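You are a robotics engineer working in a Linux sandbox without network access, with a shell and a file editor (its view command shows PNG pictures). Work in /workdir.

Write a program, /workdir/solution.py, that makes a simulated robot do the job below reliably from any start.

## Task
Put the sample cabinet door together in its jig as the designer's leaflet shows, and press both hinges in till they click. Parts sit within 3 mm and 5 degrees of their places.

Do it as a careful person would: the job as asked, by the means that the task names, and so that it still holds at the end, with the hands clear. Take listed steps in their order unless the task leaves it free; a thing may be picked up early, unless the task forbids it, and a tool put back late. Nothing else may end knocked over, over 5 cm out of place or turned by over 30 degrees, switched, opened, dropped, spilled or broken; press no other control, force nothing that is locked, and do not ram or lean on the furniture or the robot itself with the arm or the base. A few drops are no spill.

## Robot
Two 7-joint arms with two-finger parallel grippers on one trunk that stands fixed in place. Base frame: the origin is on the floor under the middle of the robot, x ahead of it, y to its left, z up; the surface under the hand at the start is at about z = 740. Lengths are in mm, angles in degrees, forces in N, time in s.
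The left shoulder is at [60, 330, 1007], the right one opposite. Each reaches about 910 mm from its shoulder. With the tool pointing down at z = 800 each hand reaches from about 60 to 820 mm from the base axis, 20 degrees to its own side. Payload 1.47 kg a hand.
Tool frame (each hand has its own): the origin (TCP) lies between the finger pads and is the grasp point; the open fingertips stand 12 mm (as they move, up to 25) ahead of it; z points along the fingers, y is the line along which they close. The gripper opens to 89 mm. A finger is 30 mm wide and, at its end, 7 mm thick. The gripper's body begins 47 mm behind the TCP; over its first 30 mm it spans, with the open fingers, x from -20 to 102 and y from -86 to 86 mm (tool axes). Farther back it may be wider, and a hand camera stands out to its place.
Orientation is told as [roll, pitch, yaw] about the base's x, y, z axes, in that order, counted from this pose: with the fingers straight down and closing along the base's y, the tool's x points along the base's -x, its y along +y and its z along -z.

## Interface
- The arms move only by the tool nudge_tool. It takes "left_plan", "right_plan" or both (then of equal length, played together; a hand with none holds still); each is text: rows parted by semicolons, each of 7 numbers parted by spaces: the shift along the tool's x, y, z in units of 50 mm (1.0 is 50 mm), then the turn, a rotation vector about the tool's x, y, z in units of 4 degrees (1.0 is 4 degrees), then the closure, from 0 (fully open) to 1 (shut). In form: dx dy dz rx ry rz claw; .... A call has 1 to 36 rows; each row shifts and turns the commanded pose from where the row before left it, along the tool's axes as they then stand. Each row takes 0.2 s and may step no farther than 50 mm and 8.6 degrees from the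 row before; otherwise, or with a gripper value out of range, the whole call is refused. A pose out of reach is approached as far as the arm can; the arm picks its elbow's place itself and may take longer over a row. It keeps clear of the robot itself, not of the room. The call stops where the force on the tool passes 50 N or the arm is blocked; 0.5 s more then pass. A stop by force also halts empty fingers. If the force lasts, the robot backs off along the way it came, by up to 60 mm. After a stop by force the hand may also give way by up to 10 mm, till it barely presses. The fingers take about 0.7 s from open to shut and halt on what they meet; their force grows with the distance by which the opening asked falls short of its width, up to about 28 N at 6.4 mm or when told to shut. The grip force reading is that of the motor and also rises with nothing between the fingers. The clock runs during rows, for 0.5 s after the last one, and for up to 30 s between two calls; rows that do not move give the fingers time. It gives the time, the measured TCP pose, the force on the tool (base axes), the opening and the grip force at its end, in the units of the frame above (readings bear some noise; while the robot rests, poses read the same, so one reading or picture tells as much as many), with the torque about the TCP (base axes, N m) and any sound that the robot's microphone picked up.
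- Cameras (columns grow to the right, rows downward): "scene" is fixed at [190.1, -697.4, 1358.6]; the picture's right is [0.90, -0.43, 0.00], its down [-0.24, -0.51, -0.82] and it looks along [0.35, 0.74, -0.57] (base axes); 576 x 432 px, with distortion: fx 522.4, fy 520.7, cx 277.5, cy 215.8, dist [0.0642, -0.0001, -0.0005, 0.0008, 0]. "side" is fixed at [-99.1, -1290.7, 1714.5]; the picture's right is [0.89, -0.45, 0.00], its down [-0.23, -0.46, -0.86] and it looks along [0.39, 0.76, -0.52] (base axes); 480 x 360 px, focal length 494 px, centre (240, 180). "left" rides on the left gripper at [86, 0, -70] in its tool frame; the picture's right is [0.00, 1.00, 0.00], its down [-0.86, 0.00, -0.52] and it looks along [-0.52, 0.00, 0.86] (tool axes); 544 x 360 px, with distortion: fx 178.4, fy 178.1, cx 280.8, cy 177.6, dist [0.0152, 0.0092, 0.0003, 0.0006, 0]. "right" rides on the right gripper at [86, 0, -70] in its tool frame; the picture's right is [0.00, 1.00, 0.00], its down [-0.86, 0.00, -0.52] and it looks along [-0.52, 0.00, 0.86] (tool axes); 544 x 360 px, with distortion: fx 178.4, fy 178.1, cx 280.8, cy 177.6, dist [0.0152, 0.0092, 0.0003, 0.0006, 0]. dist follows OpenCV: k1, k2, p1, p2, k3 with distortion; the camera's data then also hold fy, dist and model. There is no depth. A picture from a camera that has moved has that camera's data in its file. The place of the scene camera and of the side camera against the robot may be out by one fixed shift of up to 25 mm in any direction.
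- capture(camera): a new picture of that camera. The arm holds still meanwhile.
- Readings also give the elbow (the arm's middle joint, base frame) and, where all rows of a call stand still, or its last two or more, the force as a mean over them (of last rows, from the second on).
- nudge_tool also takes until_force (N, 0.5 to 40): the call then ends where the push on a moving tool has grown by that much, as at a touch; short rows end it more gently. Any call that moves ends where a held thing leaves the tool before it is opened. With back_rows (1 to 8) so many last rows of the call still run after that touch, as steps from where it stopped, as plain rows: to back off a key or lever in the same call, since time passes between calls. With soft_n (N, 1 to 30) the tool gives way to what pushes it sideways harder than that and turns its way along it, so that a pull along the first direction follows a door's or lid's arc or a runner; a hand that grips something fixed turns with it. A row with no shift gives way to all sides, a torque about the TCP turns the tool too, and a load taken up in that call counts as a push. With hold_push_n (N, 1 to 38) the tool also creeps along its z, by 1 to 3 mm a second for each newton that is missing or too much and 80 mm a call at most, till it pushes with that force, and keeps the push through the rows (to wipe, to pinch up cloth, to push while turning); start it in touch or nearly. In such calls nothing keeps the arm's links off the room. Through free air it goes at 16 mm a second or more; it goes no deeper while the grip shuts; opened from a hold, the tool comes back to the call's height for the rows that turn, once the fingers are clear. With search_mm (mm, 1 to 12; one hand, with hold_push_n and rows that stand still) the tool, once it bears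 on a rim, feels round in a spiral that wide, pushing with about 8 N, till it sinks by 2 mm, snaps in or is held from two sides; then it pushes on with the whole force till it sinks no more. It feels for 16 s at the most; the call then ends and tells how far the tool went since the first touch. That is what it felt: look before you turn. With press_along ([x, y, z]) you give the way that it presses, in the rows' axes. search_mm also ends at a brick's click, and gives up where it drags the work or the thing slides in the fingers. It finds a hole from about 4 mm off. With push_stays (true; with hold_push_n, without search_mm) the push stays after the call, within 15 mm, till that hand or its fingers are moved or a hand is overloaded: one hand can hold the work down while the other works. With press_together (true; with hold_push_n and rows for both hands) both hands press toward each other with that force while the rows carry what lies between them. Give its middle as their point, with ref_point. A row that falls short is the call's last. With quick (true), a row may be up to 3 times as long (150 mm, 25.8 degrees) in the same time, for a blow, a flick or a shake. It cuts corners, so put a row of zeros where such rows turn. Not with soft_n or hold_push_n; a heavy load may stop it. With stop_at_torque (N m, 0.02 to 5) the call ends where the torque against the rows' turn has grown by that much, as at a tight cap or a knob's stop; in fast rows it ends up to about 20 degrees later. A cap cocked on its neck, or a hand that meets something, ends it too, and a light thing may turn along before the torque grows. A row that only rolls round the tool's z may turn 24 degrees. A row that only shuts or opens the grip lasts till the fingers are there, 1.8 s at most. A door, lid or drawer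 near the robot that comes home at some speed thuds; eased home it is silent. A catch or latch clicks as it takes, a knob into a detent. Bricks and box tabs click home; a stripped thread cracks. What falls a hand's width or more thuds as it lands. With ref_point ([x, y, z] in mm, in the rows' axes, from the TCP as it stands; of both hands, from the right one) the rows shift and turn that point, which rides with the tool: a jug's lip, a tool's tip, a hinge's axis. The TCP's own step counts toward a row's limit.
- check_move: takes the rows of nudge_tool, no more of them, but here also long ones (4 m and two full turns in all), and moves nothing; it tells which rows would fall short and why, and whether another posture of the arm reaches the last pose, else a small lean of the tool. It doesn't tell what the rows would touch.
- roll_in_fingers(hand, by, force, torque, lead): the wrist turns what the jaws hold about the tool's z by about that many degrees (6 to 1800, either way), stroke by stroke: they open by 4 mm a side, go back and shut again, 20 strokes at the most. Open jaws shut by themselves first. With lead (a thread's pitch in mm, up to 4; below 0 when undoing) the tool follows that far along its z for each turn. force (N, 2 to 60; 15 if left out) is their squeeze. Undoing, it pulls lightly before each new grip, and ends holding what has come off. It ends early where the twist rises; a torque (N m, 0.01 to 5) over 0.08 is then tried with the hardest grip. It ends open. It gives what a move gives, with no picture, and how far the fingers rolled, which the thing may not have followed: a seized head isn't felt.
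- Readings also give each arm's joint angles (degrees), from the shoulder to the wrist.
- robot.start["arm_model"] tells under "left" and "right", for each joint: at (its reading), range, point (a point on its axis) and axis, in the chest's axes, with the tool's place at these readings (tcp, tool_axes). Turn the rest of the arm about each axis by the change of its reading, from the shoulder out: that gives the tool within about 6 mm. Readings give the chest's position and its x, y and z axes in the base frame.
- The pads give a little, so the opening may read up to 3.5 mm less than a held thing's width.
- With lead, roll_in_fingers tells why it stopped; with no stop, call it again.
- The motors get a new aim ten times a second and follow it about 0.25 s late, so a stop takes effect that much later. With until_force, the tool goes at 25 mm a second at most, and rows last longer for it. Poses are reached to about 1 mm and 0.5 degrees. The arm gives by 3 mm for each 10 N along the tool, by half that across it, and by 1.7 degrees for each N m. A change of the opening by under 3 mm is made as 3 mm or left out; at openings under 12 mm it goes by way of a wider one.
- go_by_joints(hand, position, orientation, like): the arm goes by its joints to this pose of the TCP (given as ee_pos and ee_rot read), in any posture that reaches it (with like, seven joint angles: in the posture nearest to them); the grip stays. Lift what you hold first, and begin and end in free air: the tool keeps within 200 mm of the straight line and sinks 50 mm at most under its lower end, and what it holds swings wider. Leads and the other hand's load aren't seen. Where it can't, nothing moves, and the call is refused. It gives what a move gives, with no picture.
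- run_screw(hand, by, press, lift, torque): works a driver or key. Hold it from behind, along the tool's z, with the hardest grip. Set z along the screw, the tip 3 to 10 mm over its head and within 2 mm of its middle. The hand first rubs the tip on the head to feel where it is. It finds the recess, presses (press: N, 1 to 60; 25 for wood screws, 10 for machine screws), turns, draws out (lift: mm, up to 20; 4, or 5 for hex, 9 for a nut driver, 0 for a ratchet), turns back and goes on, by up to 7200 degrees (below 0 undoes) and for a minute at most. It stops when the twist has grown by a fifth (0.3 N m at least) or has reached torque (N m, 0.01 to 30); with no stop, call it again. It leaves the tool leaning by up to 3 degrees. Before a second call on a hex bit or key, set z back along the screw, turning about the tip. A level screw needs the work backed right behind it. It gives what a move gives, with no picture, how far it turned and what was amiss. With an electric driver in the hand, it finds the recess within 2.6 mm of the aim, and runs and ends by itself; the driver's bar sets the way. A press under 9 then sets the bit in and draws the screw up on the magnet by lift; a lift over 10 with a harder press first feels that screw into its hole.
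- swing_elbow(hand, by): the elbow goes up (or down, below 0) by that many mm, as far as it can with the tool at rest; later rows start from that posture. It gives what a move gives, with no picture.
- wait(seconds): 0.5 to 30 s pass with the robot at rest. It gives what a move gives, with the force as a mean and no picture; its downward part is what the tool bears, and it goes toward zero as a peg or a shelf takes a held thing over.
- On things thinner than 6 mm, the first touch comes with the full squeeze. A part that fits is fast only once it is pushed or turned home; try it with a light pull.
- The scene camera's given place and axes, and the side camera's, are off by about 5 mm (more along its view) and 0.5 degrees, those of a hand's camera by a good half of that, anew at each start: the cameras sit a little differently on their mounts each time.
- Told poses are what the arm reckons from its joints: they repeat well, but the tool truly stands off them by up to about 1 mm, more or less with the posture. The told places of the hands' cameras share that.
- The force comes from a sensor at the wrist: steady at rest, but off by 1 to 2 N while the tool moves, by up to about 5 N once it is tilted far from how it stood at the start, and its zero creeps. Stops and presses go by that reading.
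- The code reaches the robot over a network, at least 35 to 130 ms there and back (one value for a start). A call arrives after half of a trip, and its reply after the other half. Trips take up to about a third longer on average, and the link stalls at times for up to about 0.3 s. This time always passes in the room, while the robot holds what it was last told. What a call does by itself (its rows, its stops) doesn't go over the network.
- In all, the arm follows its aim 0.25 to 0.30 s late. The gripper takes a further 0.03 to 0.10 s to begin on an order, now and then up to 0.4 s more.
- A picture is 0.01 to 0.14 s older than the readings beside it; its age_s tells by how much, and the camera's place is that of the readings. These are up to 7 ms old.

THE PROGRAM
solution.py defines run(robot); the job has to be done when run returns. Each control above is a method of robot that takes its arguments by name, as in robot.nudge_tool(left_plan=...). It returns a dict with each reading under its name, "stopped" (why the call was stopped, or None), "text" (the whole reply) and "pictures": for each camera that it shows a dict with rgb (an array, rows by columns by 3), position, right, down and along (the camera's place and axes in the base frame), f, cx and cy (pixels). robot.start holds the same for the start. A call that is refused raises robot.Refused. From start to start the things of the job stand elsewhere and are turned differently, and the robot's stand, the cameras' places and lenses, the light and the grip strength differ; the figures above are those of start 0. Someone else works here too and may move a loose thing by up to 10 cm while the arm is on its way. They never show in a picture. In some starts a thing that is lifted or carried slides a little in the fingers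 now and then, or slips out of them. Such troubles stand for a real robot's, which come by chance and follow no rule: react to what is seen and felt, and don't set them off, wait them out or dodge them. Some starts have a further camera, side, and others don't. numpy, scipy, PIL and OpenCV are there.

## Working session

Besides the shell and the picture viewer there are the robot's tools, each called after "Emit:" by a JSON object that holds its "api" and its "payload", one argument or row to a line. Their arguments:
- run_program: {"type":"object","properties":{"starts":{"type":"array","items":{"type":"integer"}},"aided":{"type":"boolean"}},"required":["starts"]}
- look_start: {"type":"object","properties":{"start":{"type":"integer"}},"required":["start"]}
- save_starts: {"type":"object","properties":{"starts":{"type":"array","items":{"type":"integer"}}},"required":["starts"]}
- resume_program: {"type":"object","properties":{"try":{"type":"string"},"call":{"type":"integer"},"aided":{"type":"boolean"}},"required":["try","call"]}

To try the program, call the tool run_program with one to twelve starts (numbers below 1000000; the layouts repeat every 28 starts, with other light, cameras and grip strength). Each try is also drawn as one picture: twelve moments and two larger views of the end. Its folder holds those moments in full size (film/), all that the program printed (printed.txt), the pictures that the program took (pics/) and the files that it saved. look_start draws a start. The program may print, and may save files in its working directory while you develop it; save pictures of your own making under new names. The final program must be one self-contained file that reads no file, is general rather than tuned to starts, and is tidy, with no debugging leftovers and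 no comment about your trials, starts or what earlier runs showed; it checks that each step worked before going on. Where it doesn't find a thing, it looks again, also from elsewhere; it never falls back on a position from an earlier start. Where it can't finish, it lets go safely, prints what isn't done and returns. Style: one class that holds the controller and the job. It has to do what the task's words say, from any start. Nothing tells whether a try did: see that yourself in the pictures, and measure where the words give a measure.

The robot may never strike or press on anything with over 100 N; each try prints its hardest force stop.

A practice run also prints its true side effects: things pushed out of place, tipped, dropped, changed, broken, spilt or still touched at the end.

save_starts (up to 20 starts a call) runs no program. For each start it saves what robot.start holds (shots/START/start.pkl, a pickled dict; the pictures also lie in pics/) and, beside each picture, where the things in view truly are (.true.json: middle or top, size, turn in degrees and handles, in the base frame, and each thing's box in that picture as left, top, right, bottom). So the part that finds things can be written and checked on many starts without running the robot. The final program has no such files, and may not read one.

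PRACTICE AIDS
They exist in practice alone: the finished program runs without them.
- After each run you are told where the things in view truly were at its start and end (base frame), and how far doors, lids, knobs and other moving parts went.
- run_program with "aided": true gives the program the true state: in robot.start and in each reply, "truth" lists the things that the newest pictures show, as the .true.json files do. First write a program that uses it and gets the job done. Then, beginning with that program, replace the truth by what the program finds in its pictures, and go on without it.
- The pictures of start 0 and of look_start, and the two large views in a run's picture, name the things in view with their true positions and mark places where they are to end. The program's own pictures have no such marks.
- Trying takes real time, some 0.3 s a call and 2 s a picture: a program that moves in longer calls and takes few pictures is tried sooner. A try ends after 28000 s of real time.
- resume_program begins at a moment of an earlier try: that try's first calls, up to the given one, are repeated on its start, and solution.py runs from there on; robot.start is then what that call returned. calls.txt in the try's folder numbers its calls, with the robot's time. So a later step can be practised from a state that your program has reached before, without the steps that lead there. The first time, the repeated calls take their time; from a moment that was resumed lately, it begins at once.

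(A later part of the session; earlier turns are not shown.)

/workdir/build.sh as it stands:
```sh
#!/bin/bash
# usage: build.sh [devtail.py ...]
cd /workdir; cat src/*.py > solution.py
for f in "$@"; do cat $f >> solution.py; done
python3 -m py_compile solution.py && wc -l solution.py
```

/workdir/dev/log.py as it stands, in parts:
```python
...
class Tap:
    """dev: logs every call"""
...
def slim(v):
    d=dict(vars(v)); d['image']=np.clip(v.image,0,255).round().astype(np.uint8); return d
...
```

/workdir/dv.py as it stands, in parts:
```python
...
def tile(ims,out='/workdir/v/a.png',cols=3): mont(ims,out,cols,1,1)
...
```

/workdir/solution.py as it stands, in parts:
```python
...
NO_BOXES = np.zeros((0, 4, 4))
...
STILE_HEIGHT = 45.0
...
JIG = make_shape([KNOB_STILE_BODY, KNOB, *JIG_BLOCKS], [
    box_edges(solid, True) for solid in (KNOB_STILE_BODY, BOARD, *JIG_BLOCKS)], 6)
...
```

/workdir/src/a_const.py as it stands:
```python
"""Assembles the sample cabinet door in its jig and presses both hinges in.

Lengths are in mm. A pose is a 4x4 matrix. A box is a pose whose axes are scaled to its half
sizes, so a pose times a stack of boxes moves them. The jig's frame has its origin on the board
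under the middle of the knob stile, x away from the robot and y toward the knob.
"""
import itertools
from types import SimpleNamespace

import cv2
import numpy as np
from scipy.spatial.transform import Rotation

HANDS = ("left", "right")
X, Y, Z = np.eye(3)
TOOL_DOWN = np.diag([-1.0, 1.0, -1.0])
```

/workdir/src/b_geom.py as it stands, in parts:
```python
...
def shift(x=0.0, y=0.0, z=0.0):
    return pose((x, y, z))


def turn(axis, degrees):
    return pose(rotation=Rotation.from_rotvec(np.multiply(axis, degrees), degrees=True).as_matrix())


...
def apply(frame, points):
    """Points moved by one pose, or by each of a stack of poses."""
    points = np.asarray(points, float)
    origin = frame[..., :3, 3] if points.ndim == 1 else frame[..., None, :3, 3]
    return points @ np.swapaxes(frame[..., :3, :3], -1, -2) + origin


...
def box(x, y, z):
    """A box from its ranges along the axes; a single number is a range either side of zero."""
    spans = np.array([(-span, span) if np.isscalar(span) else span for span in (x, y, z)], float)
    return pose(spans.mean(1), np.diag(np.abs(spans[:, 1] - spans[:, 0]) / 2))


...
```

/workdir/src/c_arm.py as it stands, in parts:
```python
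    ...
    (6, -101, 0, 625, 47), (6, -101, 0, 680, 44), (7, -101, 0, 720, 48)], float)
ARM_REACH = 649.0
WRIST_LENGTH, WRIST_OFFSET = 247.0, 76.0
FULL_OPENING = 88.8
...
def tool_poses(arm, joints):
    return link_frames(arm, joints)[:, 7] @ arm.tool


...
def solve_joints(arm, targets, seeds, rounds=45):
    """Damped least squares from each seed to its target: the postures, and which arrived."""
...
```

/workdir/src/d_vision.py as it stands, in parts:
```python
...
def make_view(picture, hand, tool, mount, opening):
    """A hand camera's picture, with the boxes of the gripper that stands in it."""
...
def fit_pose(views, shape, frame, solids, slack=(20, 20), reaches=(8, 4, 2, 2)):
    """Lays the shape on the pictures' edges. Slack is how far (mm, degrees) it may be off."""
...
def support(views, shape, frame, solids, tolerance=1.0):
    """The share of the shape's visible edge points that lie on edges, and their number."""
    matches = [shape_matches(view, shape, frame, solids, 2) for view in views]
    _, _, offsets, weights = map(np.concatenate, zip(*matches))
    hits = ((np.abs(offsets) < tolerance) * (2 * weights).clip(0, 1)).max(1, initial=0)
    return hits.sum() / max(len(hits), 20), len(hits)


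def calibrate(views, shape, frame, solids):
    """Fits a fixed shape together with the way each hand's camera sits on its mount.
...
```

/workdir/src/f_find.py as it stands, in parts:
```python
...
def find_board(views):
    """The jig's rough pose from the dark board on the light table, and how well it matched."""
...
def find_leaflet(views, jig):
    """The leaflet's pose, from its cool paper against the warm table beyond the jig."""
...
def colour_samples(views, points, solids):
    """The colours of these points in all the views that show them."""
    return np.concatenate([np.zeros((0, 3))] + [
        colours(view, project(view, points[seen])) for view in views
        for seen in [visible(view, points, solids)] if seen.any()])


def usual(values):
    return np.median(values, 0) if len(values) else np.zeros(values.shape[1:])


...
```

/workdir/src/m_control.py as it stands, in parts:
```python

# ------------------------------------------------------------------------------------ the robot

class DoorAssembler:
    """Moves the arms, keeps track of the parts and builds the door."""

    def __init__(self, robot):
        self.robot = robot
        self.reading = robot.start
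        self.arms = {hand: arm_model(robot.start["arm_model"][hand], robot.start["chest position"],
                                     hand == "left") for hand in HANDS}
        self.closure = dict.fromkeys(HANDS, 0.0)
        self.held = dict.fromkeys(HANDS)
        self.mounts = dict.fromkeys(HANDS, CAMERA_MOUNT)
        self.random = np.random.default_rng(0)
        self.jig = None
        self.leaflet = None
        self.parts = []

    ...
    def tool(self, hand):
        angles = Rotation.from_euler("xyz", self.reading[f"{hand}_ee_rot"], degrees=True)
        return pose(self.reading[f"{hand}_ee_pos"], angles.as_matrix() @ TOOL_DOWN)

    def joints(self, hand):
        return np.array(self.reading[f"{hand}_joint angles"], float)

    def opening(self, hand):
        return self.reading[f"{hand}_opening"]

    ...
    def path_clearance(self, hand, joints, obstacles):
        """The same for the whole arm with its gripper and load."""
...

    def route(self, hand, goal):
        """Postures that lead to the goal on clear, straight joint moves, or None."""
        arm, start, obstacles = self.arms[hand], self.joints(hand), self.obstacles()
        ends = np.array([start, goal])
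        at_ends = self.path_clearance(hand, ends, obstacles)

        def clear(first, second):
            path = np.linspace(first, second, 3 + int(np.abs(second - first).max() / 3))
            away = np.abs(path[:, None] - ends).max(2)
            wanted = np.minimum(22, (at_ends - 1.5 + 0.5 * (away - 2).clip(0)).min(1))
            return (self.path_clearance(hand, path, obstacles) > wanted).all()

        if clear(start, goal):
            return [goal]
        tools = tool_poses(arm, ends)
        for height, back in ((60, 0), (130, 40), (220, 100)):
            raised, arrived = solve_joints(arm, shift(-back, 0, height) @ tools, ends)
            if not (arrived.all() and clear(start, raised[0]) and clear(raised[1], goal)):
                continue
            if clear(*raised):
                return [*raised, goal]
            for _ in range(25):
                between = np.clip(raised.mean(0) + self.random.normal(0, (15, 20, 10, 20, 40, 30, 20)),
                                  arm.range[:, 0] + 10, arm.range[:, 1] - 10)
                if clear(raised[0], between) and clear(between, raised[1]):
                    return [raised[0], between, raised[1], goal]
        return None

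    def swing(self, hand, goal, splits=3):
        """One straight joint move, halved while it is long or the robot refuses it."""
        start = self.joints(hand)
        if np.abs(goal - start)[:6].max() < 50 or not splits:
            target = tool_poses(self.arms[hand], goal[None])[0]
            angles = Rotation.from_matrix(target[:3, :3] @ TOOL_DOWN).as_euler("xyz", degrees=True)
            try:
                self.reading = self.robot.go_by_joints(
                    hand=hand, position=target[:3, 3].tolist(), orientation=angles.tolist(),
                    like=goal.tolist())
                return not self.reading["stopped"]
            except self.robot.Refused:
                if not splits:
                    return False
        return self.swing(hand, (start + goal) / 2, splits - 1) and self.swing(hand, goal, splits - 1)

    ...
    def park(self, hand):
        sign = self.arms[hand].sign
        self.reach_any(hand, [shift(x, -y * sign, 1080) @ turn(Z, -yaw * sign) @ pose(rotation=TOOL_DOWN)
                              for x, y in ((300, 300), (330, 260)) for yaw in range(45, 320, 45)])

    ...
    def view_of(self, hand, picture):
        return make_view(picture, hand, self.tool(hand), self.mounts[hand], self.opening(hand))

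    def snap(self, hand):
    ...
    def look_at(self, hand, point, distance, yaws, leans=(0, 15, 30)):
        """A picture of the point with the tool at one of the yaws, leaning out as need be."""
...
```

```bash
cd /workdir; python3 - <<'E'
import re
p='src/m_control.py'; s=open(p).read()
a=s.index('    def route(self, hand, goal):'); b=s.index('    def swing(self')
s=s[:a]+'''    def route(self, hand, goal):
        """Postures that lead to the goal on clear, straight joint moves, or None."""
        arm, obstacles = self.arms[hand], self.obstacles()
        ends = np.array([self.joints(hand), goal])
        at_ends = self.path_clearance(hand, ends, obstacles)
        checked = {}

        def clear(first, second):
            path = np.linspace(first, second, 3 + int(np.abs(second - first).max() / 3))
            away = np.abs(path[:, None] - ends).max(2)
            wanted = np.minimum(22, (at_ends - 1.5 + 0.5 * (away - 2).clip(0)).min(1))
            return (self.path_clearance(hand, path, obstacles) > wanted).all()

        if clear(*ends):
            return [goal]
        tools = tool_poses(arm, ends)
        lifted = [shift(-back, 0, height) @ tools @ shift(z=-away) for back, height, away in (
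            (0, 60, 0), (0, 0, 70), (40, 130, 0), (0, 90, 60), (100, 220, 0))]
        raised, arrived = solve_joints(arm, np.concatenate(lifted), np.tile(ends, (len(lifted), 1)))
        nodes = np.r_[ends, raised[arrived]]
        for spread in (0.5, 1, 1.5, 2):
            first, second = nodes[self.random.integers(len(nodes), size=(2, 120))]
            samples = first + (second - first) * self.random.normal(0.5, 0.5, (120, 7)).clip(0, 1)
            samples += spread * self.random.normal(0, (15, 20, 10, 20, 30, 25, 10), samples.shape)
            samples = samples.clip(arm.range[:, 0] + 8, arm.range[:, 1] - 8)
            nodes = np.r_[nodes, samples[self.path_clearance(hand, samples, obstacles) > 30][:30]]
            lengths = 15 + np.linalg.norm((nodes[:, None] - nodes) * JOINT_WEIGHTS, axis=-1)
            for _ in range(80):
                for edge in (edge for edge, free in checked.items() if not free):
                    lengths[edge] = lengths[edge[::-1]] = np.inf
                onward = dijkstra(lengths, indices=1, return_predecessors=True)[1]
                if onward[0] < 0:
                    break
                path = [0]
                while path[-1] != 1:
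                    edge = (path[-1], onward[path[-1]])
                    if edge not in checked:
                        checked[edge] = clear(*nodes[list(edge)])
                    if not checked[edge]:
                        break
                    path.append(edge[1])
                else:
                    return list(nodes[path[1:]])
        return None

'''+s[b:]
s=s.replace('''        return make_view(picture, hand, self.tool(hand), self.mounts[hand], self.opening(hand))
''','''        view = make_view(picture, hand, self.tool(hand), self.mounts[hand], self.opening(hand))
        view.image *= self.gains[hand]
        return view
''')
s=s.replace('''        self.random = np''','''        self.gains = dict.fromkeys(HANDS, np.ones(3, np.float32))
        self.random = np''')
s+='''
    def survey(self):
        """Pictures of the whole board from all round, first by one hand and then by the other."""
        views = []
        for hand in HANDS:
            for x, y, yaw, distance in SURVEY[hand]:
                yaws = [yaw, yaw - 20, yaw + 20]
                views.append(self.look_at(hand, apply(self.jig, (x, y, 20)), distance, yaws))
            self.park(hand)
        return [view for view in views if view is not None]

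    def find_jig(self):
        """Finds the jig and the leaflet and calibrates the cameras; gives the pictures taken."""
        views = [self.view_of(hand, self.reading["pictures"][hand]) for hand in HANDS]
        rough = find_board(views)[0]
        fits = [fit_pose(views, JIG, rough @ shift(y=aside), NO_BOXES, ((20, 20, 5), (0.2, 0.2, 3)),
                         (4, 3, 2)) for aside in (0, -40, -20, 20, 40)]
        self.jig = max(fits, key=lambda fit: support(views, JIG, fit, NO_BOXES)[0])
        self.leaflet = self.jig @ UNSEEN
        views += self.survey()
        self.jig, self.mounts = calibrate(views, JIG, self.jig, NO_BOXES)
        white = apply(self.jig, [(x, y, STILE_HEIGHT) for x in (-8, 8) for y in range(-190, 191, 10)])
        for hand in HANDS:
            own = [view for view in views if view.hand == hand]
            self.gains[hand] = 200 / usual(colour_samples(own, white, self.jig @ JIG.solids))
            for view in own:
                view.image *= self.gains[hand]
        self.leaflet = find_leaflet(views, self.jig) @ LEAFLET.solids
        return views
'''
s=s.replace('''# ------------------------------------------------------------------------------------ the robot
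''','''# ------------------------------------------------------------------------------------ the robot

# Where each hand looks in the jig's frame: x, y, the tool's yaw and the camera's distance.
SURVEY = {"left": [(0, 60, 10, 260), (0, 150, 90, 220), (0, 260, 180, 260), (0, 80, 270, 220)],
          "right": [(80, -120, -10, 260), (70, -330, -10, 260), (-130, -300, -10, 260),
                    (0, -320, -90, 260), (110, -300, 180, 260), (110, -60, 180, 260),
                    (-120, -100, 180, 260), (0, -150, 90, 260)]}
# The room that is left to the leaflet and the loose parts until they have been seen.
UNSEEN = np.array([shift(235, 0, -9) @ turn(Y, 28) @ box((0, 20), 260, (0, 320)),
                   box(240, (-450, 400), (0, 100))])

''')
open(p,'w').write(s)
p='src/a_const.py'; s=open(p).read()
s=s.replace('from scipy.spatial','from scipy.sparse.csgraph import dijkstra\nfrom scipy.spatial'); open(p,'w').write(s)
p='src/c_arm.py'; s=open(p).read()
s=s.replace('ARM_REACH = 649.0\n','JOINT_WEIGHTS = np.array([1.5, 1.5, 1.2, 1.2, 0.7, 0.7, 0.3])\nARM_REACH = 649.0\n'); open(p,'w').write(s)
E
cat > dev/survey1.py <<'E'
def run(robot):
    A=DoorAssembler(Tap(robot)); A.reading=robot.start
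    V=A.find_jig()
    print(len(V),A.jig[:3,3].round(1),'t',A.reading['t'])
    pickle.dump([slim(v) for v in V],open('views.pkl','wb'))
    pickle.dump((A.jig,A.mounts,A.gains,A.leaflet),open('cal.pkl','wb'))
E
./build.sh dev/log.py dev/survey1.py
```

```text
1124 solution.py
```

Emit:
{"api": "run_program", "payload": {
  "starts": [10,12,13,14,15,16,17,18,19],
  "aided": true
}}

```text
start 10: the program ran to its end; ended at 44 s after 30 calls; force stops 0; side effects: none; picture: runs/009_start10/film.png
truly, at the start (base frame, mm): end rail middle [691.0, -200.0, 760.0], turned -24.0 degrees; middle rail middle [581.0, -218.0, 768.0], turned -29.0 degrees; end rail middle [562.0, -137.0, 786.0], turned 101.0 degrees; beadboard slat middle [385.0, 280.0, 769.0], turned -90.0 degrees; beadboard slat middle [493.0, 280.0, 769.0], turned -90.0 degrees; beadboard slat middle [655.0, 280.0, 769.0], turned -90.0 degrees; beadboard slat middle [439.0, 280.0, 769.0], turned -90.0 degrees; beadboard slat middle [547.0, 280.0, 769.0], turned -90.0 degrees; beadboard slat middle [601.0, 280.0, 769.0], turned -90.0 degrees; hinge stile middle [395.0, -30.0, 771.0], turned -89.0 degrees; barrel hinge middle [606.0, -230.0, 756.0], turned 13.0 degrees; barrel hinge middle [330.0, -147.0, 751.0], turned -145.0 degrees; knob stile middle [500.0, -30.0, 771.0], turned -90.0 degrees; door kit board middle [525.0, -30.0, 756.0], turned -90.0 degrees
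truly, at the end (base frame, mm): end rail middle [691.0, -200.0, 760.0], turned -24.0 degrees; middle rail middle [581.0, -218.0, 768.0], turned -29.0 degrees; end rail middle [562.0, -137.0, 786.0], turned 101.0 degrees; beadboard slat middle [385.0, 280.0, 769.0], turned -90.0 degrees; beadboard slat middle [493.0, 280.0, 769.0], turned -90.0 degrees; beadboard slat middle [655.0, 280.0, 769.0], turned -90.0 degrees; beadboard slat middle [439.0, 280.0, 769.0], turned -90.0 degrees; beadboard slat middle [547.0, 280.0, 769.0], turned -90.0 degrees; beadboard slat middle [601.0, 280.0, 769.0], turned -90.0 degrees; hinge stile middle [395.0, -30.0, 771.0], turned -89.0 degrees; barrel hinge middle [606.0, -230.0, 756.0], turned 13.0 degrees; barrel hinge middle [330.0, -147.0, 751.0], turned -145.0 degrees; knob stile middle [500.0, -30.0, 771.0], turned -90.0 degrees
truly, parts that move: drink can ring pull turns from 0 (shut) to 100 (open) degrees: -0 at the start, -0 to -0 on the way, -0 at the end
14 [514.7 -30.  748.8] t 44.0

start 12: the program ran to its end; ended at 34 s after 29 calls; force stops 0; side effects: none; picture: runs/009_start12/film.png
truly, at the start (base frame, mm): end rail middle [507.0, -117.0, 760.0], turned 177.0 degrees; middle rail middle [456.0, -184.0, 755.0], turned -149.0 degrees; end rail middle [815.0, -100.0, 760.0], turned -121.0 degrees; beadboard slat middle [535.0, 330.0, 769.0], turned -90.0 degrees; beadboard slat middle [643.0, 330.0, 769.0], turned -90.0 degrees; beadboard slat middle [805.0, 330.0, 769.0], turned -90.0 degrees; beadboard slat middle [589.0, 330.0, 769.0], turned -90.0 degrees; beadboard slat middle [697.0, 330.0, 769.0], turned -90.0 degrees; beadboard slat middle [751.0, 330.0, 769.0],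 turned -90.0 degrees; hinge stile middle [545.0, 20.0, 771.0], turned -89.0 degrees; barrel hinge middle [513.0, -415.0, 747.0], turned -93.0 degrees; barrel hinge middle [711.0, -273.0, 756.0], turned 101.0 degrees; knob stile middle [650.0, 20.0, 771.0], turned -90.0 degrees
truly, at the end (base frame, mm): end rail middle [507.0, -117.0, 760.0], turned 177.0 degrees; middle rail middle [456.0, -184.0, 755.0], turned -149.0 degrees; end rail middle [815.0, -100.0, 760.0], turned -121.0 degrees; beadboard slat middle [535.0, 330.0, 769.0], turned -90.0 degrees; beadboard slat middle [643.0, 330.0, 769.0], turned -90.0 degrees; beadboard slat middle [805.0, 330.0, 769.0], turned -90.0 degrees; beadboard slat middle [589.0, 330.0, 769.0], turned -90.0 degrees; beadboard slat middle [697.0, 330.0, 769.0], turned -90.0 degrees; beadboard slat middle [751.0, 330.0, 769.0], turned -90.0 degrees; hinge stile middle [545.0, 20.0, 771.0], turned -89.0 degrees; barrel hinge middle [513.0, -415.0, 747.0], turned -93.0 degrees; barrel hinge middle [711.0, -273.0, 756.0], turned 101.0 degrees
truly, parts that move: drink can ring pull turns from 0 (shut) to 100 (open) degrees: -0 at the start, -0 to -0 on the way, -0 at the end
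14 [665.1  19.9 748.9] t 34.3

start 13: the program ran to its end; ended at 37 s after 30 calls; force stops 0; side effects: none; picture: runs/009_start13/film.png
truly, at the start (base frame, mm): end rail middle [675.0, 25.0, 768.0], turned 32.0 degrees; middle rail middle [435.0, -348.0, 759.0], turned 152.0 degrees; end rail middle [770.0, -95.0, 760.0], turned 132.0 degrees; beadboard slat middle [485.0, 330.0, 769.0], turned -90.0 degrees; beadboard slat middle [593.0, 330.0, 769.0], turned -90.0 degrees; beadboard slat middle [755.0, 330.0, 769.0], turned -90.0 degrees; beadboard slat middle [539.0, 330.0, 769.0], turned -90.0 degrees; beadboard slat middle [647.0, 330.0, 769.0], turned -90.0 degrees; beadboard slat middle [701.0, 330.0, 769.0], turned -90.0 degrees; hinge stile middle [495.0, 20.0, 771.0], turned -89.0 degrees; barrel hinge middle [811.0, -248.0, 753.0], turned -21.0 degrees; barrel hinge middle [693.0, -106.0, 756.0], turned -151.0 degrees; knob stile middle [600.0, 20.0, 771.0], turned -90.0 degrees; door kit board middle [625.0, 20.0, 756.0], turned -90.0 degrees
truly, at the end (base frame, mm): end rail middle [675.0, 25.0, 768.0], turned 32.0 degrees; middle rail middle [435.0, -348.0, 759.0], turned 152.0 degrees; end rail middle [770.0, -95.0, 760.0], turned 132.0 degrees; beadboard slat middle [485.0, 330.0, 769.0], turned -90.0 degrees; beadboard slat middle [593.0, 330.0, 769.0], turned -90.0 degrees; beadboard slat middle [755.0, 330.0, 769.0], turned -90.0 degrees; beadboard slat middle [539.0, 330.0, 769.0], turned -90.0 degrees; beadboard slat middle [647.0, 330.0, 769.0], turned -90.0 degrees; beadboard slat middle [701.0, 330.0, 769.0], turned -90.0 degrees; hinge stile middle [495.0, 20.0, 771.0], turned -89.0 degrees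; barrel hinge middle [811.0, -248.0, 753.0], turned -21.0 degrees; barrel hinge middle [693.0, -106.0, 756.0], turned -151.0 degrees
truly, parts that move: drink can ring pull turns from 0 (shut) to 100 (open) degrees: -0 at the start, -0 to -0 on the way, -0 at the end
14 [615.3  19.9 748.7] t 37.1

start 14: the program ran to its end; ended at 44 s after 34 calls; force stops 0; side effects: none; picture: runs/009_start14/film.png
truly, at the start (base frame, mm): end rail middle [448.0, -182.0, 760.0], turned -170.0 degrees; middle rail middle [803.0, -170.0, 760.0], turned -155.0 degrees; end rail middle [665.0, -273.0, 760.0], turned 175.0 degrees; beadboard slat middle [485.0, 280.0, 769.0], turned -90.0 degrees; beadboard slat middle [593.0, 280.0, 769.0], turned -90.0 degrees; beadboard slat middle [755.0, 280.0, 769.0], turned -90.0 degrees; beadboard slat middle [539.0, 280.0, 769.0], turned -90.0 degrees; beadboard slat middle [647.0, 280.0, 769.0], turned -90.0 degrees; beadboard slat middle [701.0, 280.0, 769.0], turned -90.0 degrees; hinge stile middle [495.0, -30.0, 771.0], turned -89.0 degrees; barrel hinge middle [725.0, -392.0, 756.0], turned 47.0 degrees; barrel hinge middle [577.0, -410.0, 756.0], turned 34.0 degrees; knob stile middle [600.0, -30.0, 771.0], turned -90.0 degrees; door kit board middle [625.0, -30.0, 756.0], turned -90.0 degrees
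truly, at the end (base frame, mm): end rail middle [448.0, -182.0, 760.0], turned -170.0 degrees; middle rail middle [803.0, -170.0, 760.0], turned -155.0 degrees; end rail middle [665.0, -273.0, 760.0], turned 175.0 degrees; beadboard slat middle [485.0, 280.0, 769.0], turned -90.0 degrees; beadboard slat middle [593.0, 280.0, 769.0], turned -90.0 degrees; beadboard slat middle [755.0, 280.0, 769.0], turned -90.0 degrees; beadboard slat middle [539.0, 280.0, 769.0], turned -90.0 degrees; beadboard slat middle [647.0, 280.0, 769.0], turned -90.0 degrees; beadboard slat middle [701.0, 280.0, 769.0], turned -90.0 degrees; hinge stile middle [495.0, -30.0, 771.0], turned -89.0 degrees; barrel hinge middle [725.0, -392.0, 756.0], turned 47.0 degrees; barrel hinge middle [577.0, -410.0, 756.0], turned 34.0 degrees
truly, parts that move: drink can ring pull turns from 0 (shut) to 100 (open) degrees: -0 at the start, -0 to -0 on the way, -0 at the end
14 [615.  -30.8 748.9] t 43.9

start 15: the program ran to its end; ended at 38 s after 27 calls; force stops 0; side effects: none; picture: runs/009_start15/film.png
truly, at the start (base frame, mm): end rail middle [334.0, -108.0, 758.0], turned 156.0 degrees; middle rail middle [558.0, -286.0, 760.0], turned 170.0 degrees; end rail middle [329.0, 61.0, 757.0], turned 17.0 degrees; beadboard slat middle [385.0, 380.0, 769.0], turned -90.0 degrees; beadboard slat middle [493.0, 380.0, 769.0], turned -90.0 degrees; beadboard slat middle [655.0, 380.0, 769.0], turned -90.0 degrees; beadboard slat middle [439.0, 380.0, 769.0], turned -90.0 degrees; beadboard slat middle [547.0, 380.0, 769.0], turned -90.0 degrees; beadboard slat middle [601.0, 380.0, 769.0], turned -90.0 degrees; hinge stile middle [395.0, 70.0, 771.0], turned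 -89.0 degrees; barrel hinge middle [649.0, -84.0, 756.0], turned 116.0 degrees; barrel hinge middle [573.0, -146.0, 756.0], turned 89.0 degrees; knob stile middle [500.0, 70.0, 771.0], turned -90.0 degrees; door kit board middle [525.0, 70.0, 756.0], turned -90.0 degrees
truly, at the end (base frame, mm): end rail middle [334.0, -108.0, 758.0], turned 156.0 degrees; middle rail middle [558.0, -286.0, 760.0], turned 170.0 degrees; end rail middle [329.0, 61.0, 757.0], turned 17.0 degrees; beadboard slat middle [385.0, 380.0, 769.0], turned -90.0 degrees; beadboard slat middle [493.0, 380.0, 769.0], turned -90.0 degrees; beadboard slat middle [655.0, 380.0, 769.0], turned -90.0 degrees; beadboard slat middle [439.0, 380.0, 769.0], turned -90.0 degrees; beadboard slat middle [547.0, 380.0, 769.0], turned -90.0 degrees; beadboard slat middle [601.0, 380.0, 769.0], turned -90.0 degrees; hinge stile middle [395.0, 70.0, 771.0], turned -89.0 degrees; barrel hinge middle [649.0, -84.0, 756.0], turned 116.0 degrees; barrel hinge middle [573.0, -146.0, 756.0], turned 89.0 degrees; drink can middle [548.0, -570.0, 968.0], turned -120.0 degrees; knob stile middle [500.0, 70.0, 771.0], turned -90.0 degrees; door kit board middle [525.0, 70.0, 756.0], turned -90.0 degrees
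14 [515.2  69.8 749.1] t 37.8

start 16: the program ran to its end; ended at 41 s after 32 calls; force stops 0; side effects: none; picture: runs/009_start16/film.png
truly, at the start (base frame, mm): end rail middle [396.0, -359.0, 751.0], turned 155.0 degrees; middle rail middle [474.0, -288.0, 773.0], turned 58.0 degrees; end rail middle [768.0, -334.0, 760.0], turned 118.0 degrees; beadboard slat middle [485.0, 280.0, 769.0], turned -90.0 degrees; beadboard slat middle [593.0, 280.0, 769.0], turned -90.0 degrees; beadboard slat middle [755.0, 280.0, 769.0], turned -90.0 degrees; beadboard slat middle [539.0, 280.0, 769.0], turned -90.0 degrees; beadboard slat middle [647.0, 280.0, 769.0], turned -90.0 degrees; beadboard slat middle [701.0, 280.0, 769.0], turned -90.0 degrees; hinge stile middle [507.0, -5.0, 771.0], turned 81.0 degrees; barrel hinge middle [720.0, -191.0, 756.0], turned 62.0 degrees; barrel hinge middle [476.0, -371.0, 756.0], turned 72.0 degrees; knob stile middle [600.0, -30.0, 771.0], turned -90.0 degrees; door kit board middle [625.0, -30.0, 756.0], turned -90.0 degrees
truly, at the end (base frame, mm): end rail middle [396.0, -359.0, 751.0], turned 155.0 degrees; middle rail middle [474.0, -288.0, 773.0], turned 58.0 degrees; end rail middle [768.0, -334.0, 760.0], turned 118.0 degrees; beadboard slat middle [485.0, 280.0, 769.0], turned -90.0 degrees; beadboard slat middle [593.0, 280.0, 769.0], turned -90.0 degrees; beadboard slat middle [755.0, 280.0, 769.0], turned -90.0 degrees; beadboard slat middle [539.0, 280.0, 769.0], turned -90.0 degrees; beadboard slat middle [647.0, 280.0, 769.0], turned -90.0 degrees; beadboard slat middle [701.0, 280.0, 769.0], turned -90.0 degrees; hinge stile middle [507.0, -5.0, 771.0], turned 81.0 degrees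; barrel hinge middle [720.0, -191.0, 756.0], turned 62.0 degrees; barrel hinge middle [476.0, -371.0, 756.0], turned 72.0 degrees
truly, parts that move: drink can ring pull turns from 0 (shut) to 100 (open) degrees: -0 at the start, -0 to -0 on the way, -0 at the end
14 [614.9 -30.4 749.1] t 40.5

start 17: the program ran to its end; ended at 35 s after 30 calls; force stops 0; side effects: none; picture: runs/009_start17/film.png
truly, at the start (base frame, mm): end rail middle [512.0, -323.0, 760.0], turned 101.0 degrees; middle rail middle [757.0, -102.0, 768.0], turned 140.0 degrees; end rail middle [786.0, -326.0, 760.0], turned 102.0 degrees; beadboard slat middle [535.0, 330.0, 769.0], turned -90.0 degrees; beadboard slat middle [643.0, 330.0, 769.0], turned -90.0 degrees; beadboard slat middle [805.0, 330.0, 769.0], turned -90.0 degrees; beadboard slat middle [589.0, 330.0, 769.0], turned -90.0 degrees; beadboard slat middle [697.0, 330.0, 769.0], turned -90.0 degrees; beadboard slat middle [751.0, 330.0, 769.0], turned -90.0 degrees; hinge stile middle [545.0, 20.0, 771.0], turned -89.0 degrees; barrel hinge middle [757.0, -140.0, 756.0], turned -14.0 degrees; barrel hinge middle [589.0, -285.0, 756.0], turned 179.0 degrees; knob stile middle [650.0, 20.0, 771.0], turned -90.0 degrees; door kit board middle [675.0, 20.0, 756.0], turned -90.0 degrees
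truly, at the end (base frame, mm): end rail middle [512.0, -323.0, 760.0], turned 101.0 degrees; middle rail middle [757.0, -102.0, 768.0], turned 140.0 degrees; end rail middle [786.0, -326.0, 760.0], turned 102.0 degrees; beadboard slat middle [535.0, 330.0, 769.0], turned -90.0 degrees; beadboard slat middle [643.0, 330.0, 769.0], turned -90.0 degrees; beadboard slat middle [805.0, 330.0, 769.0], turned -90.0 degrees; beadboard slat middle [589.0, 330.0, 769.0], turned -90.0 degrees; beadboard slat middle [697.0, 330.0, 769.0], turned -90.0 degrees; beadboard slat middle [751.0, 330.0, 769.0], turned -90.0 degrees; hinge stile middle [545.0, 20.0, 771.0], turned -89.0 degrees; barrel hinge middle [757.0, -140.0, 756.0], turned -14.0 degrees; barrel hinge middle [589.0, -285.0, 756.0], turned 179.0 degrees
truly, parts that move: drink can ring pull turns from 0 (shut) to 100 (open) degrees: -0 at the start, -0 to -0 on the way, -0 at the end
14 [665.5  19.3 749. ] t 35.1

start 18: the program ran to its end; ended at 38 s after 29 calls; force stops 0; side effects: none; picture: runs/009_start18/film.png
truly, at the start (base frame, mm): end rail middle [435.0, -175.0, 795.0], turned -96.0 degrees; middle rail middle [571.0, -221.0, 760.0], turned 163.0 degrees; end rail middle [666.0, -413.0, 756.0], turned -148.0 degrees; beadboard slat middle [385.0, 330.0, 769.0], turned -90.0 degrees; beadboard slat middle [493.0, 330.0, 769.0], turned -90.0 degrees; beadboard slat middle [655.0, 330.0, 769.0], turned -90.0 degrees; beadboard slat middle [439.0, 330.0, 769.0], turned -90.0 degrees; beadboard slat middle [547.0, 330.0, 769.0], turned -90.0 degrees; beadboard slat middle [601.0, 330.0, 769.0], turned -90.0 degrees; hinge stile middle [395.0, 20.0, 771.0], turned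 -89.0 degrees; barrel hinge middle [475.0, -263.0, 756.0], turned -164.0 degrees; barrel hinge middle [610.0, -397.0, 747.0], turned 140.0 degrees; knob stile middle [500.0, 20.0, 771.0], turned -90.0 degrees; door kit board middle [525.0, 20.0, 756.0], turned -90.0 degrees
truly, at the end (base frame, mm): end rail middle [435.0, -175.0, 795.0], turned -96.0 degrees; middle rail middle [571.0, -221.0, 760.0], turned 163.0 degrees; end rail middle [666.0, -413.0, 756.0], turned -148.0 degrees; beadboard slat middle [385.0, 330.0, 769.0], turned -90.0 degrees; beadboard slat middle [493.0, 330.0, 769.0], turned -90.0 degrees; beadboard slat middle [655.0, 330.0, 769.0], turned -90.0 degrees; beadboard slat middle [439.0, 330.0, 769.0], turned -90.0 degrees; beadboard slat middle [547.0, 330.0, 769.0], turned -90.0 degrees; beadboard slat middle [601.0, 330.0, 769.0], turned -90.0 degrees; hinge stile middle [395.0, 20.0, 771.0], turned -89.0 degrees; barrel hinge middle [475.0, -263.0, 756.0], turned -164.0 degrees; barrel hinge middle [610.0, -397.0, 747.0], turned 140.0 degrees; knob stile middle [500.0, 20.0, 771.0], turned -90.0 degrees; drink can middle [548.0, -620.0, 968.0], turned -120.0 degrees
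14 [515.3  19.8 749.3] t 38.0

start 19: the program ran to its end; ended at 34 s after 29 calls; force stops 0; side effects: none; picture: runs/009_start19/film.png
truly, at the start (base frame, mm): end rail middle [733.0, -352.0, 760.0], turned -99.0 degrees; middle rail middle [506.0, -365.0, 760.0], turned -87.0 degrees; end rail middle [601.0, -242.0, 769.0], turned -176.0 degrees; beadboard slat middle [535.0, 330.0, 769.0], turned -90.0 degrees; beadboard slat middle [643.0, 330.0, 769.0], turned -90.0 degrees; beadboard slat middle [805.0, 330.0, 769.0], turned -90.0 degrees; beadboard slat middle [589.0, 330.0, 769.0], turned -90.0 degrees; beadboard slat middle [697.0, 330.0, 769.0], turned -90.0 degrees; beadboard slat middle [751.0, 330.0, 769.0], turned -90.0 degrees; hinge stile middle [538.0, 44.0, 771.0], turned -100.0 degrees; barrel hinge middle [745.0, -30.0, 756.0], turned 50.0 degrees; barrel hinge middle [813.0, -212.0, 756.0], turned 141.0 degrees; knob stile middle [650.0, 20.0, 771.0], turned -90.0 degrees
truly, at the end (base frame, mm): end rail middle [733.0, -352.0, 760.0], turned -99.0 degrees; middle rail middle [506.0, -365.0, 760.0], turned -87.0 degrees; end rail middle [601.0, -242.0, 769.0], turned -176.0 degrees; beadboard slat middle [535.0, 330.0, 769.0], turned -90.0 degrees; beadboard slat middle [643.0, 330.0, 769.0], turned -90.0 degrees; beadboard slat middle [805.0, 330.0, 769.0], turned -90.0 degrees; beadboard slat middle [589.0, 330.0, 769.0], turned -90.0 degrees; beadboard slat middle [697.0, 330.0, 769.0], turned -90.0 degrees; beadboard slat middle [751.0, 330.0, 769.0], turned -90.0 degrees; hinge stile middle [538.0, 44.0, 771.0], turned -100.0 degrees; barrel hinge middle [745.0, -30.0, 756.0], turned 50.0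 degrees; barrel hinge middle [813.0, -212.0, 756.0], turned 141.0 degrees
truly, parts that move: drink can ring pull turns from 0 (shut) to 100 (open) degrees: -0 at the start, -0 to -0 on the way, -0 at the end
14 [664.8  19.6 748.3] t 33.9
```

Emit:
{"api": "run_program", "payload": {
  "starts": [20,21,22,23,24,25,26,27],
  "aided": true
}}

```text
start 20: the program ran to its end; ended at 36 s after 31 calls; force stops 0; side effects: none; picture: runs/010_start20/film.png
truly, at the start (base frame, mm): end rail middle [696.0, -110.0, 760.0], turned 152.0 degrees; middle rail middle [437.0, -188.0, 758.0], turned 175.0 degrees; end rail middle [724.0, -24.0, 760.0], turned -89.0 degrees; beadboard slat middle [485.0, 330.0, 769.0], turned -90.0 degrees; beadboard slat middle [593.0, 330.0, 769.0], turned -90.0 degrees; beadboard slat middle [755.0, 330.0, 769.0], turned -90.0 degrees; beadboard slat middle [539.0, 330.0, 769.0], turned -90.0 degrees; beadboard slat middle [647.0, 330.0, 769.0], turned -90.0 degrees; beadboard slat middle [701.0, 330.0, 769.0], turned -90.0 degrees; hinge stile middle [495.0, 20.0, 771.0], turned -89.0 degrees; barrel hinge middle [543.0, -173.0, 756.0], turned 109.0 degrees; barrel hinge middle [675.0, -348.0, 756.0], turned 21.0 degrees; knob stile middle [600.0, 20.0, 771.0], turned -90.0 degrees; door kit board middle [625.0, 20.0, 756.0], turned -90.0 degrees
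truly, at the end (base frame, mm): end rail middle [696.0, -110.0, 760.0], turned 152.0 degrees; middle rail middle [437.0, -188.0, 758.0], turned 175.0 degrees; end rail middle [724.0, -24.0, 760.0], turned -89.0 degrees; beadboard slat middle [485.0, 330.0, 769.0], turned -90.0 degrees; beadboard slat middle [593.0, 330.0, 769.0], turned -90.0 degrees; beadboard slat middle [755.0, 330.0, 769.0], turned -90.0 degrees; beadboard slat middle [539.0, 330.0, 769.0], turned -90.0 degrees; beadboard slat middle [647.0, 330.0, 769.0], turned -90.0 degrees; beadboard slat middle [701.0, 330.0, 769.0], turned -90.0 degrees; hinge stile middle [495.0, 20.0, 771.0], turned -89.0 degrees; barrel hinge middle [543.0, -173.0, 756.0], turned 109.0 degrees; barrel hinge middle [675.0, -348.0, 756.0], turned 21.0 degrees
14 [614.8  19.7 748.9] t 35.6

start 21: the program ran to its end; ended at 36 s after 30 calls; force stops 0; side effects: none; picture: runs/010_start21/film.png
truly, at the start (base frame, mm): end rail middle [805.0, -200.0, 760.0], turned 2.0 degrees; middle rail middle [687.0, -337.0, 757.0], turned -111.0 degrees; end rail middle [515.0, -185.0, 780.0], turned -19.0 degrees; beadboard slat middle [485.0, 380.0, 769.0], turned -90.0 degrees; beadboard slat middle [593.0, 380.0, 769.0], turned -90.0 degrees; beadboard slat middle [755.0, 380.0, 769.0], turned -90.0 degrees; beadboard slat middle [539.0, 380.0, 769.0], turned -90.0 degrees; beadboard slat middle [647.0, 380.0, 769.0], turned -90.0 degrees; beadboard slat middle [701.0, 380.0, 769.0], turned -90.0 degrees; hinge stile middle [495.0, 70.0, 771.0], turned -89.0 degrees; barrel hinge middle [555.0, -29.0, 756.0], turned -15.0 degrees; barrel hinge middle [788.0, -35.0, 756.0], turned 82.0 degrees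; knob stile middle [600.0, 70.0, 771.0], turned -90.0 degrees; door kit board middle [625.0, 70.0, 756.0], turned -90.0 degrees
truly, at the end (base frame, mm): end rail middle [805.0, -200.0, 760.0], turned 2.0 degrees; middle rail middle [687.0, -337.0, 757.0], turned -111.0 degrees; end rail middle [515.0, -185.0, 780.0], turned -19.0 degrees; beadboard slat middle [485.0, 380.0, 769.0], turned -90.0 degrees; beadboard slat middle [593.0, 380.0, 769.0], turned -90.0 degrees; beadboard slat middle [755.0, 380.0, 769.0], turned -90.0 degrees; beadboard slat middle [539.0, 380.0, 769.0], turned -90.0 degrees; beadboard slat middle [647.0, 380.0, 769.0], turned -90.0 degrees; beadboard slat middle [701.0, 380.0, 769.0], turned -90.0 degrees; hinge stile middle [495.0, 70.0, 771.0], turned -89.0 degrees; barrel hinge middle [555.0, -29.0, 756.0], turned -15.0 degrees; barrel hinge middle [788.0, -35.0, 756.0], turned 82.0 degrees
truly, parts that move: drink can ring pull turns from 0 (shut) to 100 (open) degrees: -0 at the start, -0 to -0 on the way, -0 at the end
14 [615.2  69.3 749.6] t 36.3

start 22: the program ran to its end; ended at 36 s after 28 calls; force stops 0; side effects: none; picture: runs/010_start22/film.png
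truly, at the start (base frame, mm): end rail middle [615.0, -404.0, 760.0], turned 7.0 degrees; middle rail middle [591.0, -171.0, 771.0], turned 18.0 degrees; end rail middle [687.0, -182.0, 760.0], turned 168.0 degrees; beadboard slat middle [385.0, 280.0, 769.0], turned -90.0 degrees; beadboard slat middle [493.0, 280.0, 769.0], turned -90.0 degrees; beadboard slat middle [655.0, 280.0, 769.0], turned -90.0 degrees; beadboard slat middle [439.0, 280.0, 769.0], turned -90.0 degrees; beadboard slat middle [547.0, 280.0, 769.0], turned -90.0 degrees; beadboard slat middle [601.0, 280.0, 769.0], turned -90.0 degrees; hinge stile middle [395.0, -30.0, 771.0], turned -89.0 degrees; barrel hinge middle [636.0, -108.0, 756.0], turned -114.0 degrees; barrel hinge middle [286.0, -284.0, 747.0], turned -174.0 degrees; knob stile middle [500.0, -30.0, 771.0], turned -90.0 degrees; door kit board middle [525.0, -30.0, 756.0], turned -90.0 degrees
truly, at the end (base frame, mm): end rail middle [615.0, -404.0, 760.0], turned 7.0 degrees; middle rail middle [591.0, -171.0, 771.0], turned 18.0 degrees; end rail middle [687.0, -182.0, 760.0], turned 168.0 degrees; beadboard slat middle [385.0, 280.0, 769.0], turned -90.0 degrees; beadboard slat middle [493.0, 280.0, 769.0], turned -90.0 degrees; beadboard slat middle [655.0, 280.0, 769.0], turned -90.0 degrees; beadboard slat middle [439.0, 280.0, 769.0], turned -90.0 degrees; beadboard slat middle [547.0, 280.0, 769.0], turned -90.0 degrees; beadboard slat middle [601.0, 280.0, 769.0], turned -90.0 degrees; hinge stile middle [395.0, -30.0, 771.0], turned -89.0 degrees; barrel hinge middle [636.0, -108.0, 756.0], turned -114.0 degrees; barrel hinge middle [286.0, -284.0, 747.0], turned -174.0 degrees; knob stile middle [500.0,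 -30.0, 771.0], turned -90.0 degrees
14 [514.6 -30.5 748.6] t 36.0

start 23: the program ran to its end; ended at 37 s after 30 calls; force stops 0; side effects: none; picture: runs/010_start23/film.png
truly, at the start (base frame, mm): end rail middle [745.0, -40.0, 760.0], turned -26.0 degrees; middle rail middle [543.0, -328.0, 768.0], turned 109.0 degrees; end rail middle [728.0, -176.0, 760.0], turned 116.0 degrees; beadboard slat middle [485.0, 330.0, 769.0], turned -90.0 degrees; beadboard slat middle [593.0, 330.0, 769.0], turned -90.0 degrees; beadboard slat middle [755.0, 330.0, 769.0], turned -90.0 degrees; beadboard slat middle [539.0, 330.0, 769.0], turned -90.0 degrees; beadboard slat middle [647.0, 330.0, 769.0], turned -90.0 degrees; beadboard slat middle [701.0, 330.0, 769.0], turned -90.0 degrees; hinge stile middle [495.0, 20.0, 771.0], turned -89.0 degrees; barrel hinge middle [432.0, -119.0, 751.0], turned 150.0 degrees; barrel hinge middle [572.0, -204.0, 756.0], turned 96.0 degrees; knob stile middle [600.0, 20.0, 771.0], turned -90.0 degrees; door kit board middle [625.0, 20.0, 756.0], turned -90.0 degrees
truly, at the end (base frame, mm): end rail middle [745.0, -40.0, 760.0], turned -26.0 degrees; middle rail middle [543.0, -328.0, 768.0], turned 109.0 degrees; end rail middle [728.0, -176.0, 760.0], turned 116.0 degrees; beadboard slat middle [485.0, 330.0, 769.0], turned -90.0 degrees; beadboard slat middle [593.0, 330.0, 769.0], turned -90.0 degrees; beadboard slat middle [755.0, 330.0, 769.0], turned -90.0 degrees; beadboard slat middle [539.0, 330.0, 769.0], turned -90.0 degrees; beadboard slat middle [647.0, 330.0, 769.0], turned -90.0 degrees; beadboard slat middle [701.0, 330.0, 769.0], turned -90.0 degrees; hinge stile middle [495.0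, 20.0, 771.0], turned -89.0 degrees; barrel hinge middle [432.0, -119.0, 751.0], turned 150.0 degrees; barrel hinge middle [572.0, -204.0, 756.0], turned 96.0 degrees
truly, parts that move: drink can ring pull turns from 0 (shut) to 100 (open) degrees: -0 at the start, -0 to -0 on the way, -0 at the end
14 [615.1  20.2 749. ] t 36.8

start 24: the program ran to its end; ended at 36 s after 30 calls; force stops 0; side effects: none; picture: runs/010_start24/film.png
truly, at the start (base frame, mm): end rail middle [453.0, -358.0, 760.0], turned 54.0 degrees; middle rail middle [726.0, -127.0, 760.0], turned 179.0 degrees; end rail middle [775.0, -273.0, 760.0], turned 1.0 degrees; beadboard slat middle [485.0, 330.0, 769.0], turned -90.0 degrees; beadboard slat middle [593.0, 330.0, 769.0], turned -90.0 degrees; beadboard slat middle [755.0, 330.0, 769.0], turned -90.0 degrees; beadboard slat middle [539.0, 330.0, 769.0], turned -90.0 degrees; beadboard slat middle [647.0, 330.0, 769.0], turned -90.0 degrees; beadboard slat middle [701.0, 330.0, 769.0], turned -90.0 degrees; hinge stile middle [482.0, 1.0, 771.0], turned 96.0 degrees; barrel hinge middle [475.0, -283.0, 756.0], turned 63.0 degrees; barrel hinge middle [709.0, -13.0, 756.0], turned -34.0 degrees; knob stile middle [600.0, 20.0, 771.0], turned -90.0 degrees; door kit board middle [625.0, 20.0, 756.0], turned -90.0 degrees
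truly, at the end (base frame, mm): end rail middle [453.0, -358.0, 760.0], turned 54.0 degrees; middle rail middle [726.0, -127.0, 760.0], turned 179.0 degrees; end rail middle [775.0, -273.0, 760.0], turned 1.0 degrees; beadboard slat middle [485.0, 330.0, 769.0], turned -90.0 degrees; beadboard slat middle [593.0, 330.0, 769.0], turned -90.0 degrees; beadboard slat middle [755.0, 330.0, 769.0], turned -90.0 degrees; beadboard slat middle [539.0, 330.0, 769.0], turned -90.0 degrees; beadboard slat middle [647.0, 330.0, 769.0], turned -90.0 degrees; beadboard slat middle [701.0, 330.0, 769.0], turned -90.0 degrees; hinge stile middle [482.0, 1.0, 771.0], turned 96.0 degrees; barrel hinge middle [475.0, -283.0, 756.0], turned 63.0 degrees; barrel hinge middle [709.0, -13.0, 756.0], turned -34.0 degrees
14 [614.7  20.  749. ] t 36.3

start 25: the program ran to its end; ended at 44 s after 33 calls; force stops 0; side effects: none; picture: runs/010_start25/film.png
truly, at the start (base frame, mm): end rail middle [698.0, -188.0, 760.0], turned -36.0 degrees; middle rail middle [760.0, -203.0, 760.0], turned 166.0 degrees; end rail middle [689.0, -65.0, 760.0], turned 52.0 degrees; beadboard slat middle [485.0, 280.0, 769.0], turned -90.0 degrees; beadboard slat middle [593.0, 280.0, 769.0], turned -90.0 degrees; beadboard slat middle [755.0, 280.0, 769.0], turned -90.0 degrees; beadboard slat middle [539.0, 280.0, 769.0], turned -90.0 degrees; beadboard slat middle [647.0, 280.0, 769.0], turned -90.0 degrees; beadboard slat middle [701.0, 280.0, 769.0], turned -90.0 degrees; hinge stile middle [476.0, -59.0, 771.0], turned -83.0 degrees; barrel hinge middle [615.0, -409.0, 756.0], turned 93.0 degrees; barrel hinge middle [641.0, -323.0, 756.0], turned 133.0 degrees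; knob stile middle [600.0, -30.0, 771.0], turned -90.0 degrees; door kit board middle [625.0, -30.0, 756.0], turned -90.0 degrees
truly, at the end (base frame, mm): end rail middle [698.0, -188.0, 760.0], turned -36.0 degrees; middle rail middle [760.0, -203.0, 760.0], turned 166.0 degrees; end rail middle [689.0, -65.0, 760.0], turned 52.0 degrees; beadboard slat middle [485.0, 280.0, 769.0], turned -90.0 degrees; beadboard slat middle [593.0, 280.0, 769.0], turned -90.0 degrees; beadboard slat middle [755.0, 280.0, 769.0], turned -90.0 degrees; beadboard slat middle [539.0, 280.0, 769.0], turned -90.0 degrees; beadboard slat middle [647.0, 280.0, 769.0], turned -90.0 degrees; beadboard slat middle [701.0, 280.0, 769.0], turned -90.0 degrees; hinge stile middle [476.0, -59.0, 771.0], turned -83.0 degrees; barrel hinge middle [615.0, -409.0, 756.0], turned 93.0 degrees; barrel hinge middle [641.0, -323.0, 756.0], turned 133.0 degrees
truly, parts that move: drink can ring pull turns from 0 (shut) to 100 (open) degrees: -0 at the start, -0 to -0 on the way, -0 at the end
14 [614.8 -30.1 748.9] t 43.7

start 26: the program ran to its end; ended at 34 s after 31 calls; force stops 0; side effects: none; picture: runs/010_start26/film.png
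truly, at the start (base frame, mm): end rail middle [590.0, -393.0, 767.0], turned -78.0 degrees; middle rail middle [389.0, -169.0, 759.0], turned -156.0 degrees; end rail middle [615.0, -428.0, 812.0], turned 10.0 degrees; beadboard slat middle [435.0, 280.0, 769.0], turned -90.0 degrees; beadboard slat middle [543.0, 280.0, 769.0], turned -90.0 degrees; beadboard slat middle [705.0, 280.0, 769.0], turned -90.0 degrees; beadboard slat middle [489.0, 280.0, 769.0], turned -90.0 degrees; beadboard slat middle [597.0, 280.0, 769.0], turned -90.0 degrees; beadboard slat middle [651.0, 280.0, 769.0], turned -90.0 degrees; hinge stile middle [445.0, -30.0, 771.0], turned -89.0 degrees; barrel hinge middle [685.0, -237.0, 756.0], turned -162.0 degrees; barrel hinge middle [593.0, -282.0, 756.0], turned 121.0 degrees; knob stile middle [550.0, -30.0, 771.0], turned -90.0 degrees; door kit board middle [575.0, -30.0, 756.0], turned -90.0 degrees
truly, at the end (base frame, mm): end rail middle [590.0, -393.0, 767.0], turned -78.0 degrees; middle rail middle [389.0, -169.0, 759.0], turned -156.0 degrees; end rail middle [615.0, -428.0, 812.0], turned 10.0 degrees; beadboard slat middle [435.0, 280.0, 769.0], turned -90.0 degrees; beadboard slat middle [543.0, 280.0, 769.0], turned -90.0 degrees; beadboard slat middle [705.0, 280.0, 769.0], turned -90.0 degrees; beadboard slat middle [489.0, 280.0, 769.0], turned -90.0 degrees; beadboard slat middle [597.0, 280.0, 769.0], turned -90.0 degrees; beadboard slat middle [651.0, 280.0, 769.0], turned -90.0 degrees; hinge stile middle [445.0, -30.0, 771.0], turned -89.0 degrees; barrel hinge middle [685.0, -237.0, 756.0], turned -162.0 degrees; barrel hinge middle [593.0, -282.0, 756.0], turned 121.0 degrees
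truly, parts that move: drink can ring pull turns from 0 (shut) to 100 (open) degrees: -0 at the start, -0 to -0 on the way, -0 at the end
14 [565.1 -30.4 748.8] t 34.1

start 27: the program ran to its end; ended at 39 s after 32 calls; force stops 0; side effects: none; picture: runs/010_start27/film.png
truly, at the start (base frame, mm): end rail middle [712.0, -21.0, 760.0], turned -22.0 degrees; middle rail middle [679.0, -206.0, 760.0], turned 167.0 degrees; end rail middle [602.0, -316.0, 780.0], turned -18.0 degrees; beadboard slat middle [485.0, 280.0, 769.0], turned -90.0 degrees; beadboard slat middle [593.0, 280.0, 769.0], turned -90.0 degrees; beadboard slat middle [755.0, 280.0, 769.0], turned -90.0 degrees; beadboard slat middle [539.0, 280.0, 769.0], turned -90.0 degrees; beadboard slat middle [647.0, 280.0, 769.0], turned -90.0 degrees; beadboard slat middle [701.0, 280.0, 769.0], turned -90.0 degrees; hinge stile middle [522.0, -17.0, 771.0], turned -87.0 degrees; barrel hinge middle [650.0, -381.0, 756.0], turned 40.0 degrees; barrel hinge middle [432.0, -105.0, 751.0], turned 174.0 degrees; knob stile middle [600.0, -30.0, 771.0], turned -90.0 degrees; door kit board middle [625.0, -30.0, 756.0], turned -90.0 degrees
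truly, at the end (base frame, mm): end rail middle [712.0, -21.0, 760.0], turned -22.0 degrees; middle rail middle [679.0, -206.0, 760.0], turned 167.0 degrees; end rail middle [602.0, -316.0, 780.0], turned -18.0 degrees; beadboard slat middle [485.0, 280.0, 769.0], turned -90.0 degrees; beadboard slat middle [593.0, 280.0, 769.0], turned -90.0 degrees; beadboard slat middle [755.0, 280.0, 769.0], turned -90.0 degrees; beadboard slat middle [539.0, 280.0, 769.0], turned -90.0 degrees; beadboard slat middle [647.0, 280.0, 769.0], turned -90.0 degrees; beadboard slat middle [701.0, 280.0, 769.0], turned -90.0 degrees; hinge stile middle [522.0, -17.0, 771.0], turned -87.0 degrees; barrel hinge middle [650.0, -381.0, 756.0], turned 40.0 degrees; barrel hinge middle [432.0, -105.0, 751.0], turned 174.0 degrees
truly, parts that move: drink can ring pull turns from 0 (shut) to 100 (open) degrees: -0 at the start, -0 to -0 on the way, -0 at the end
14 [615.3 -29.5 749.5] t 38.9
```

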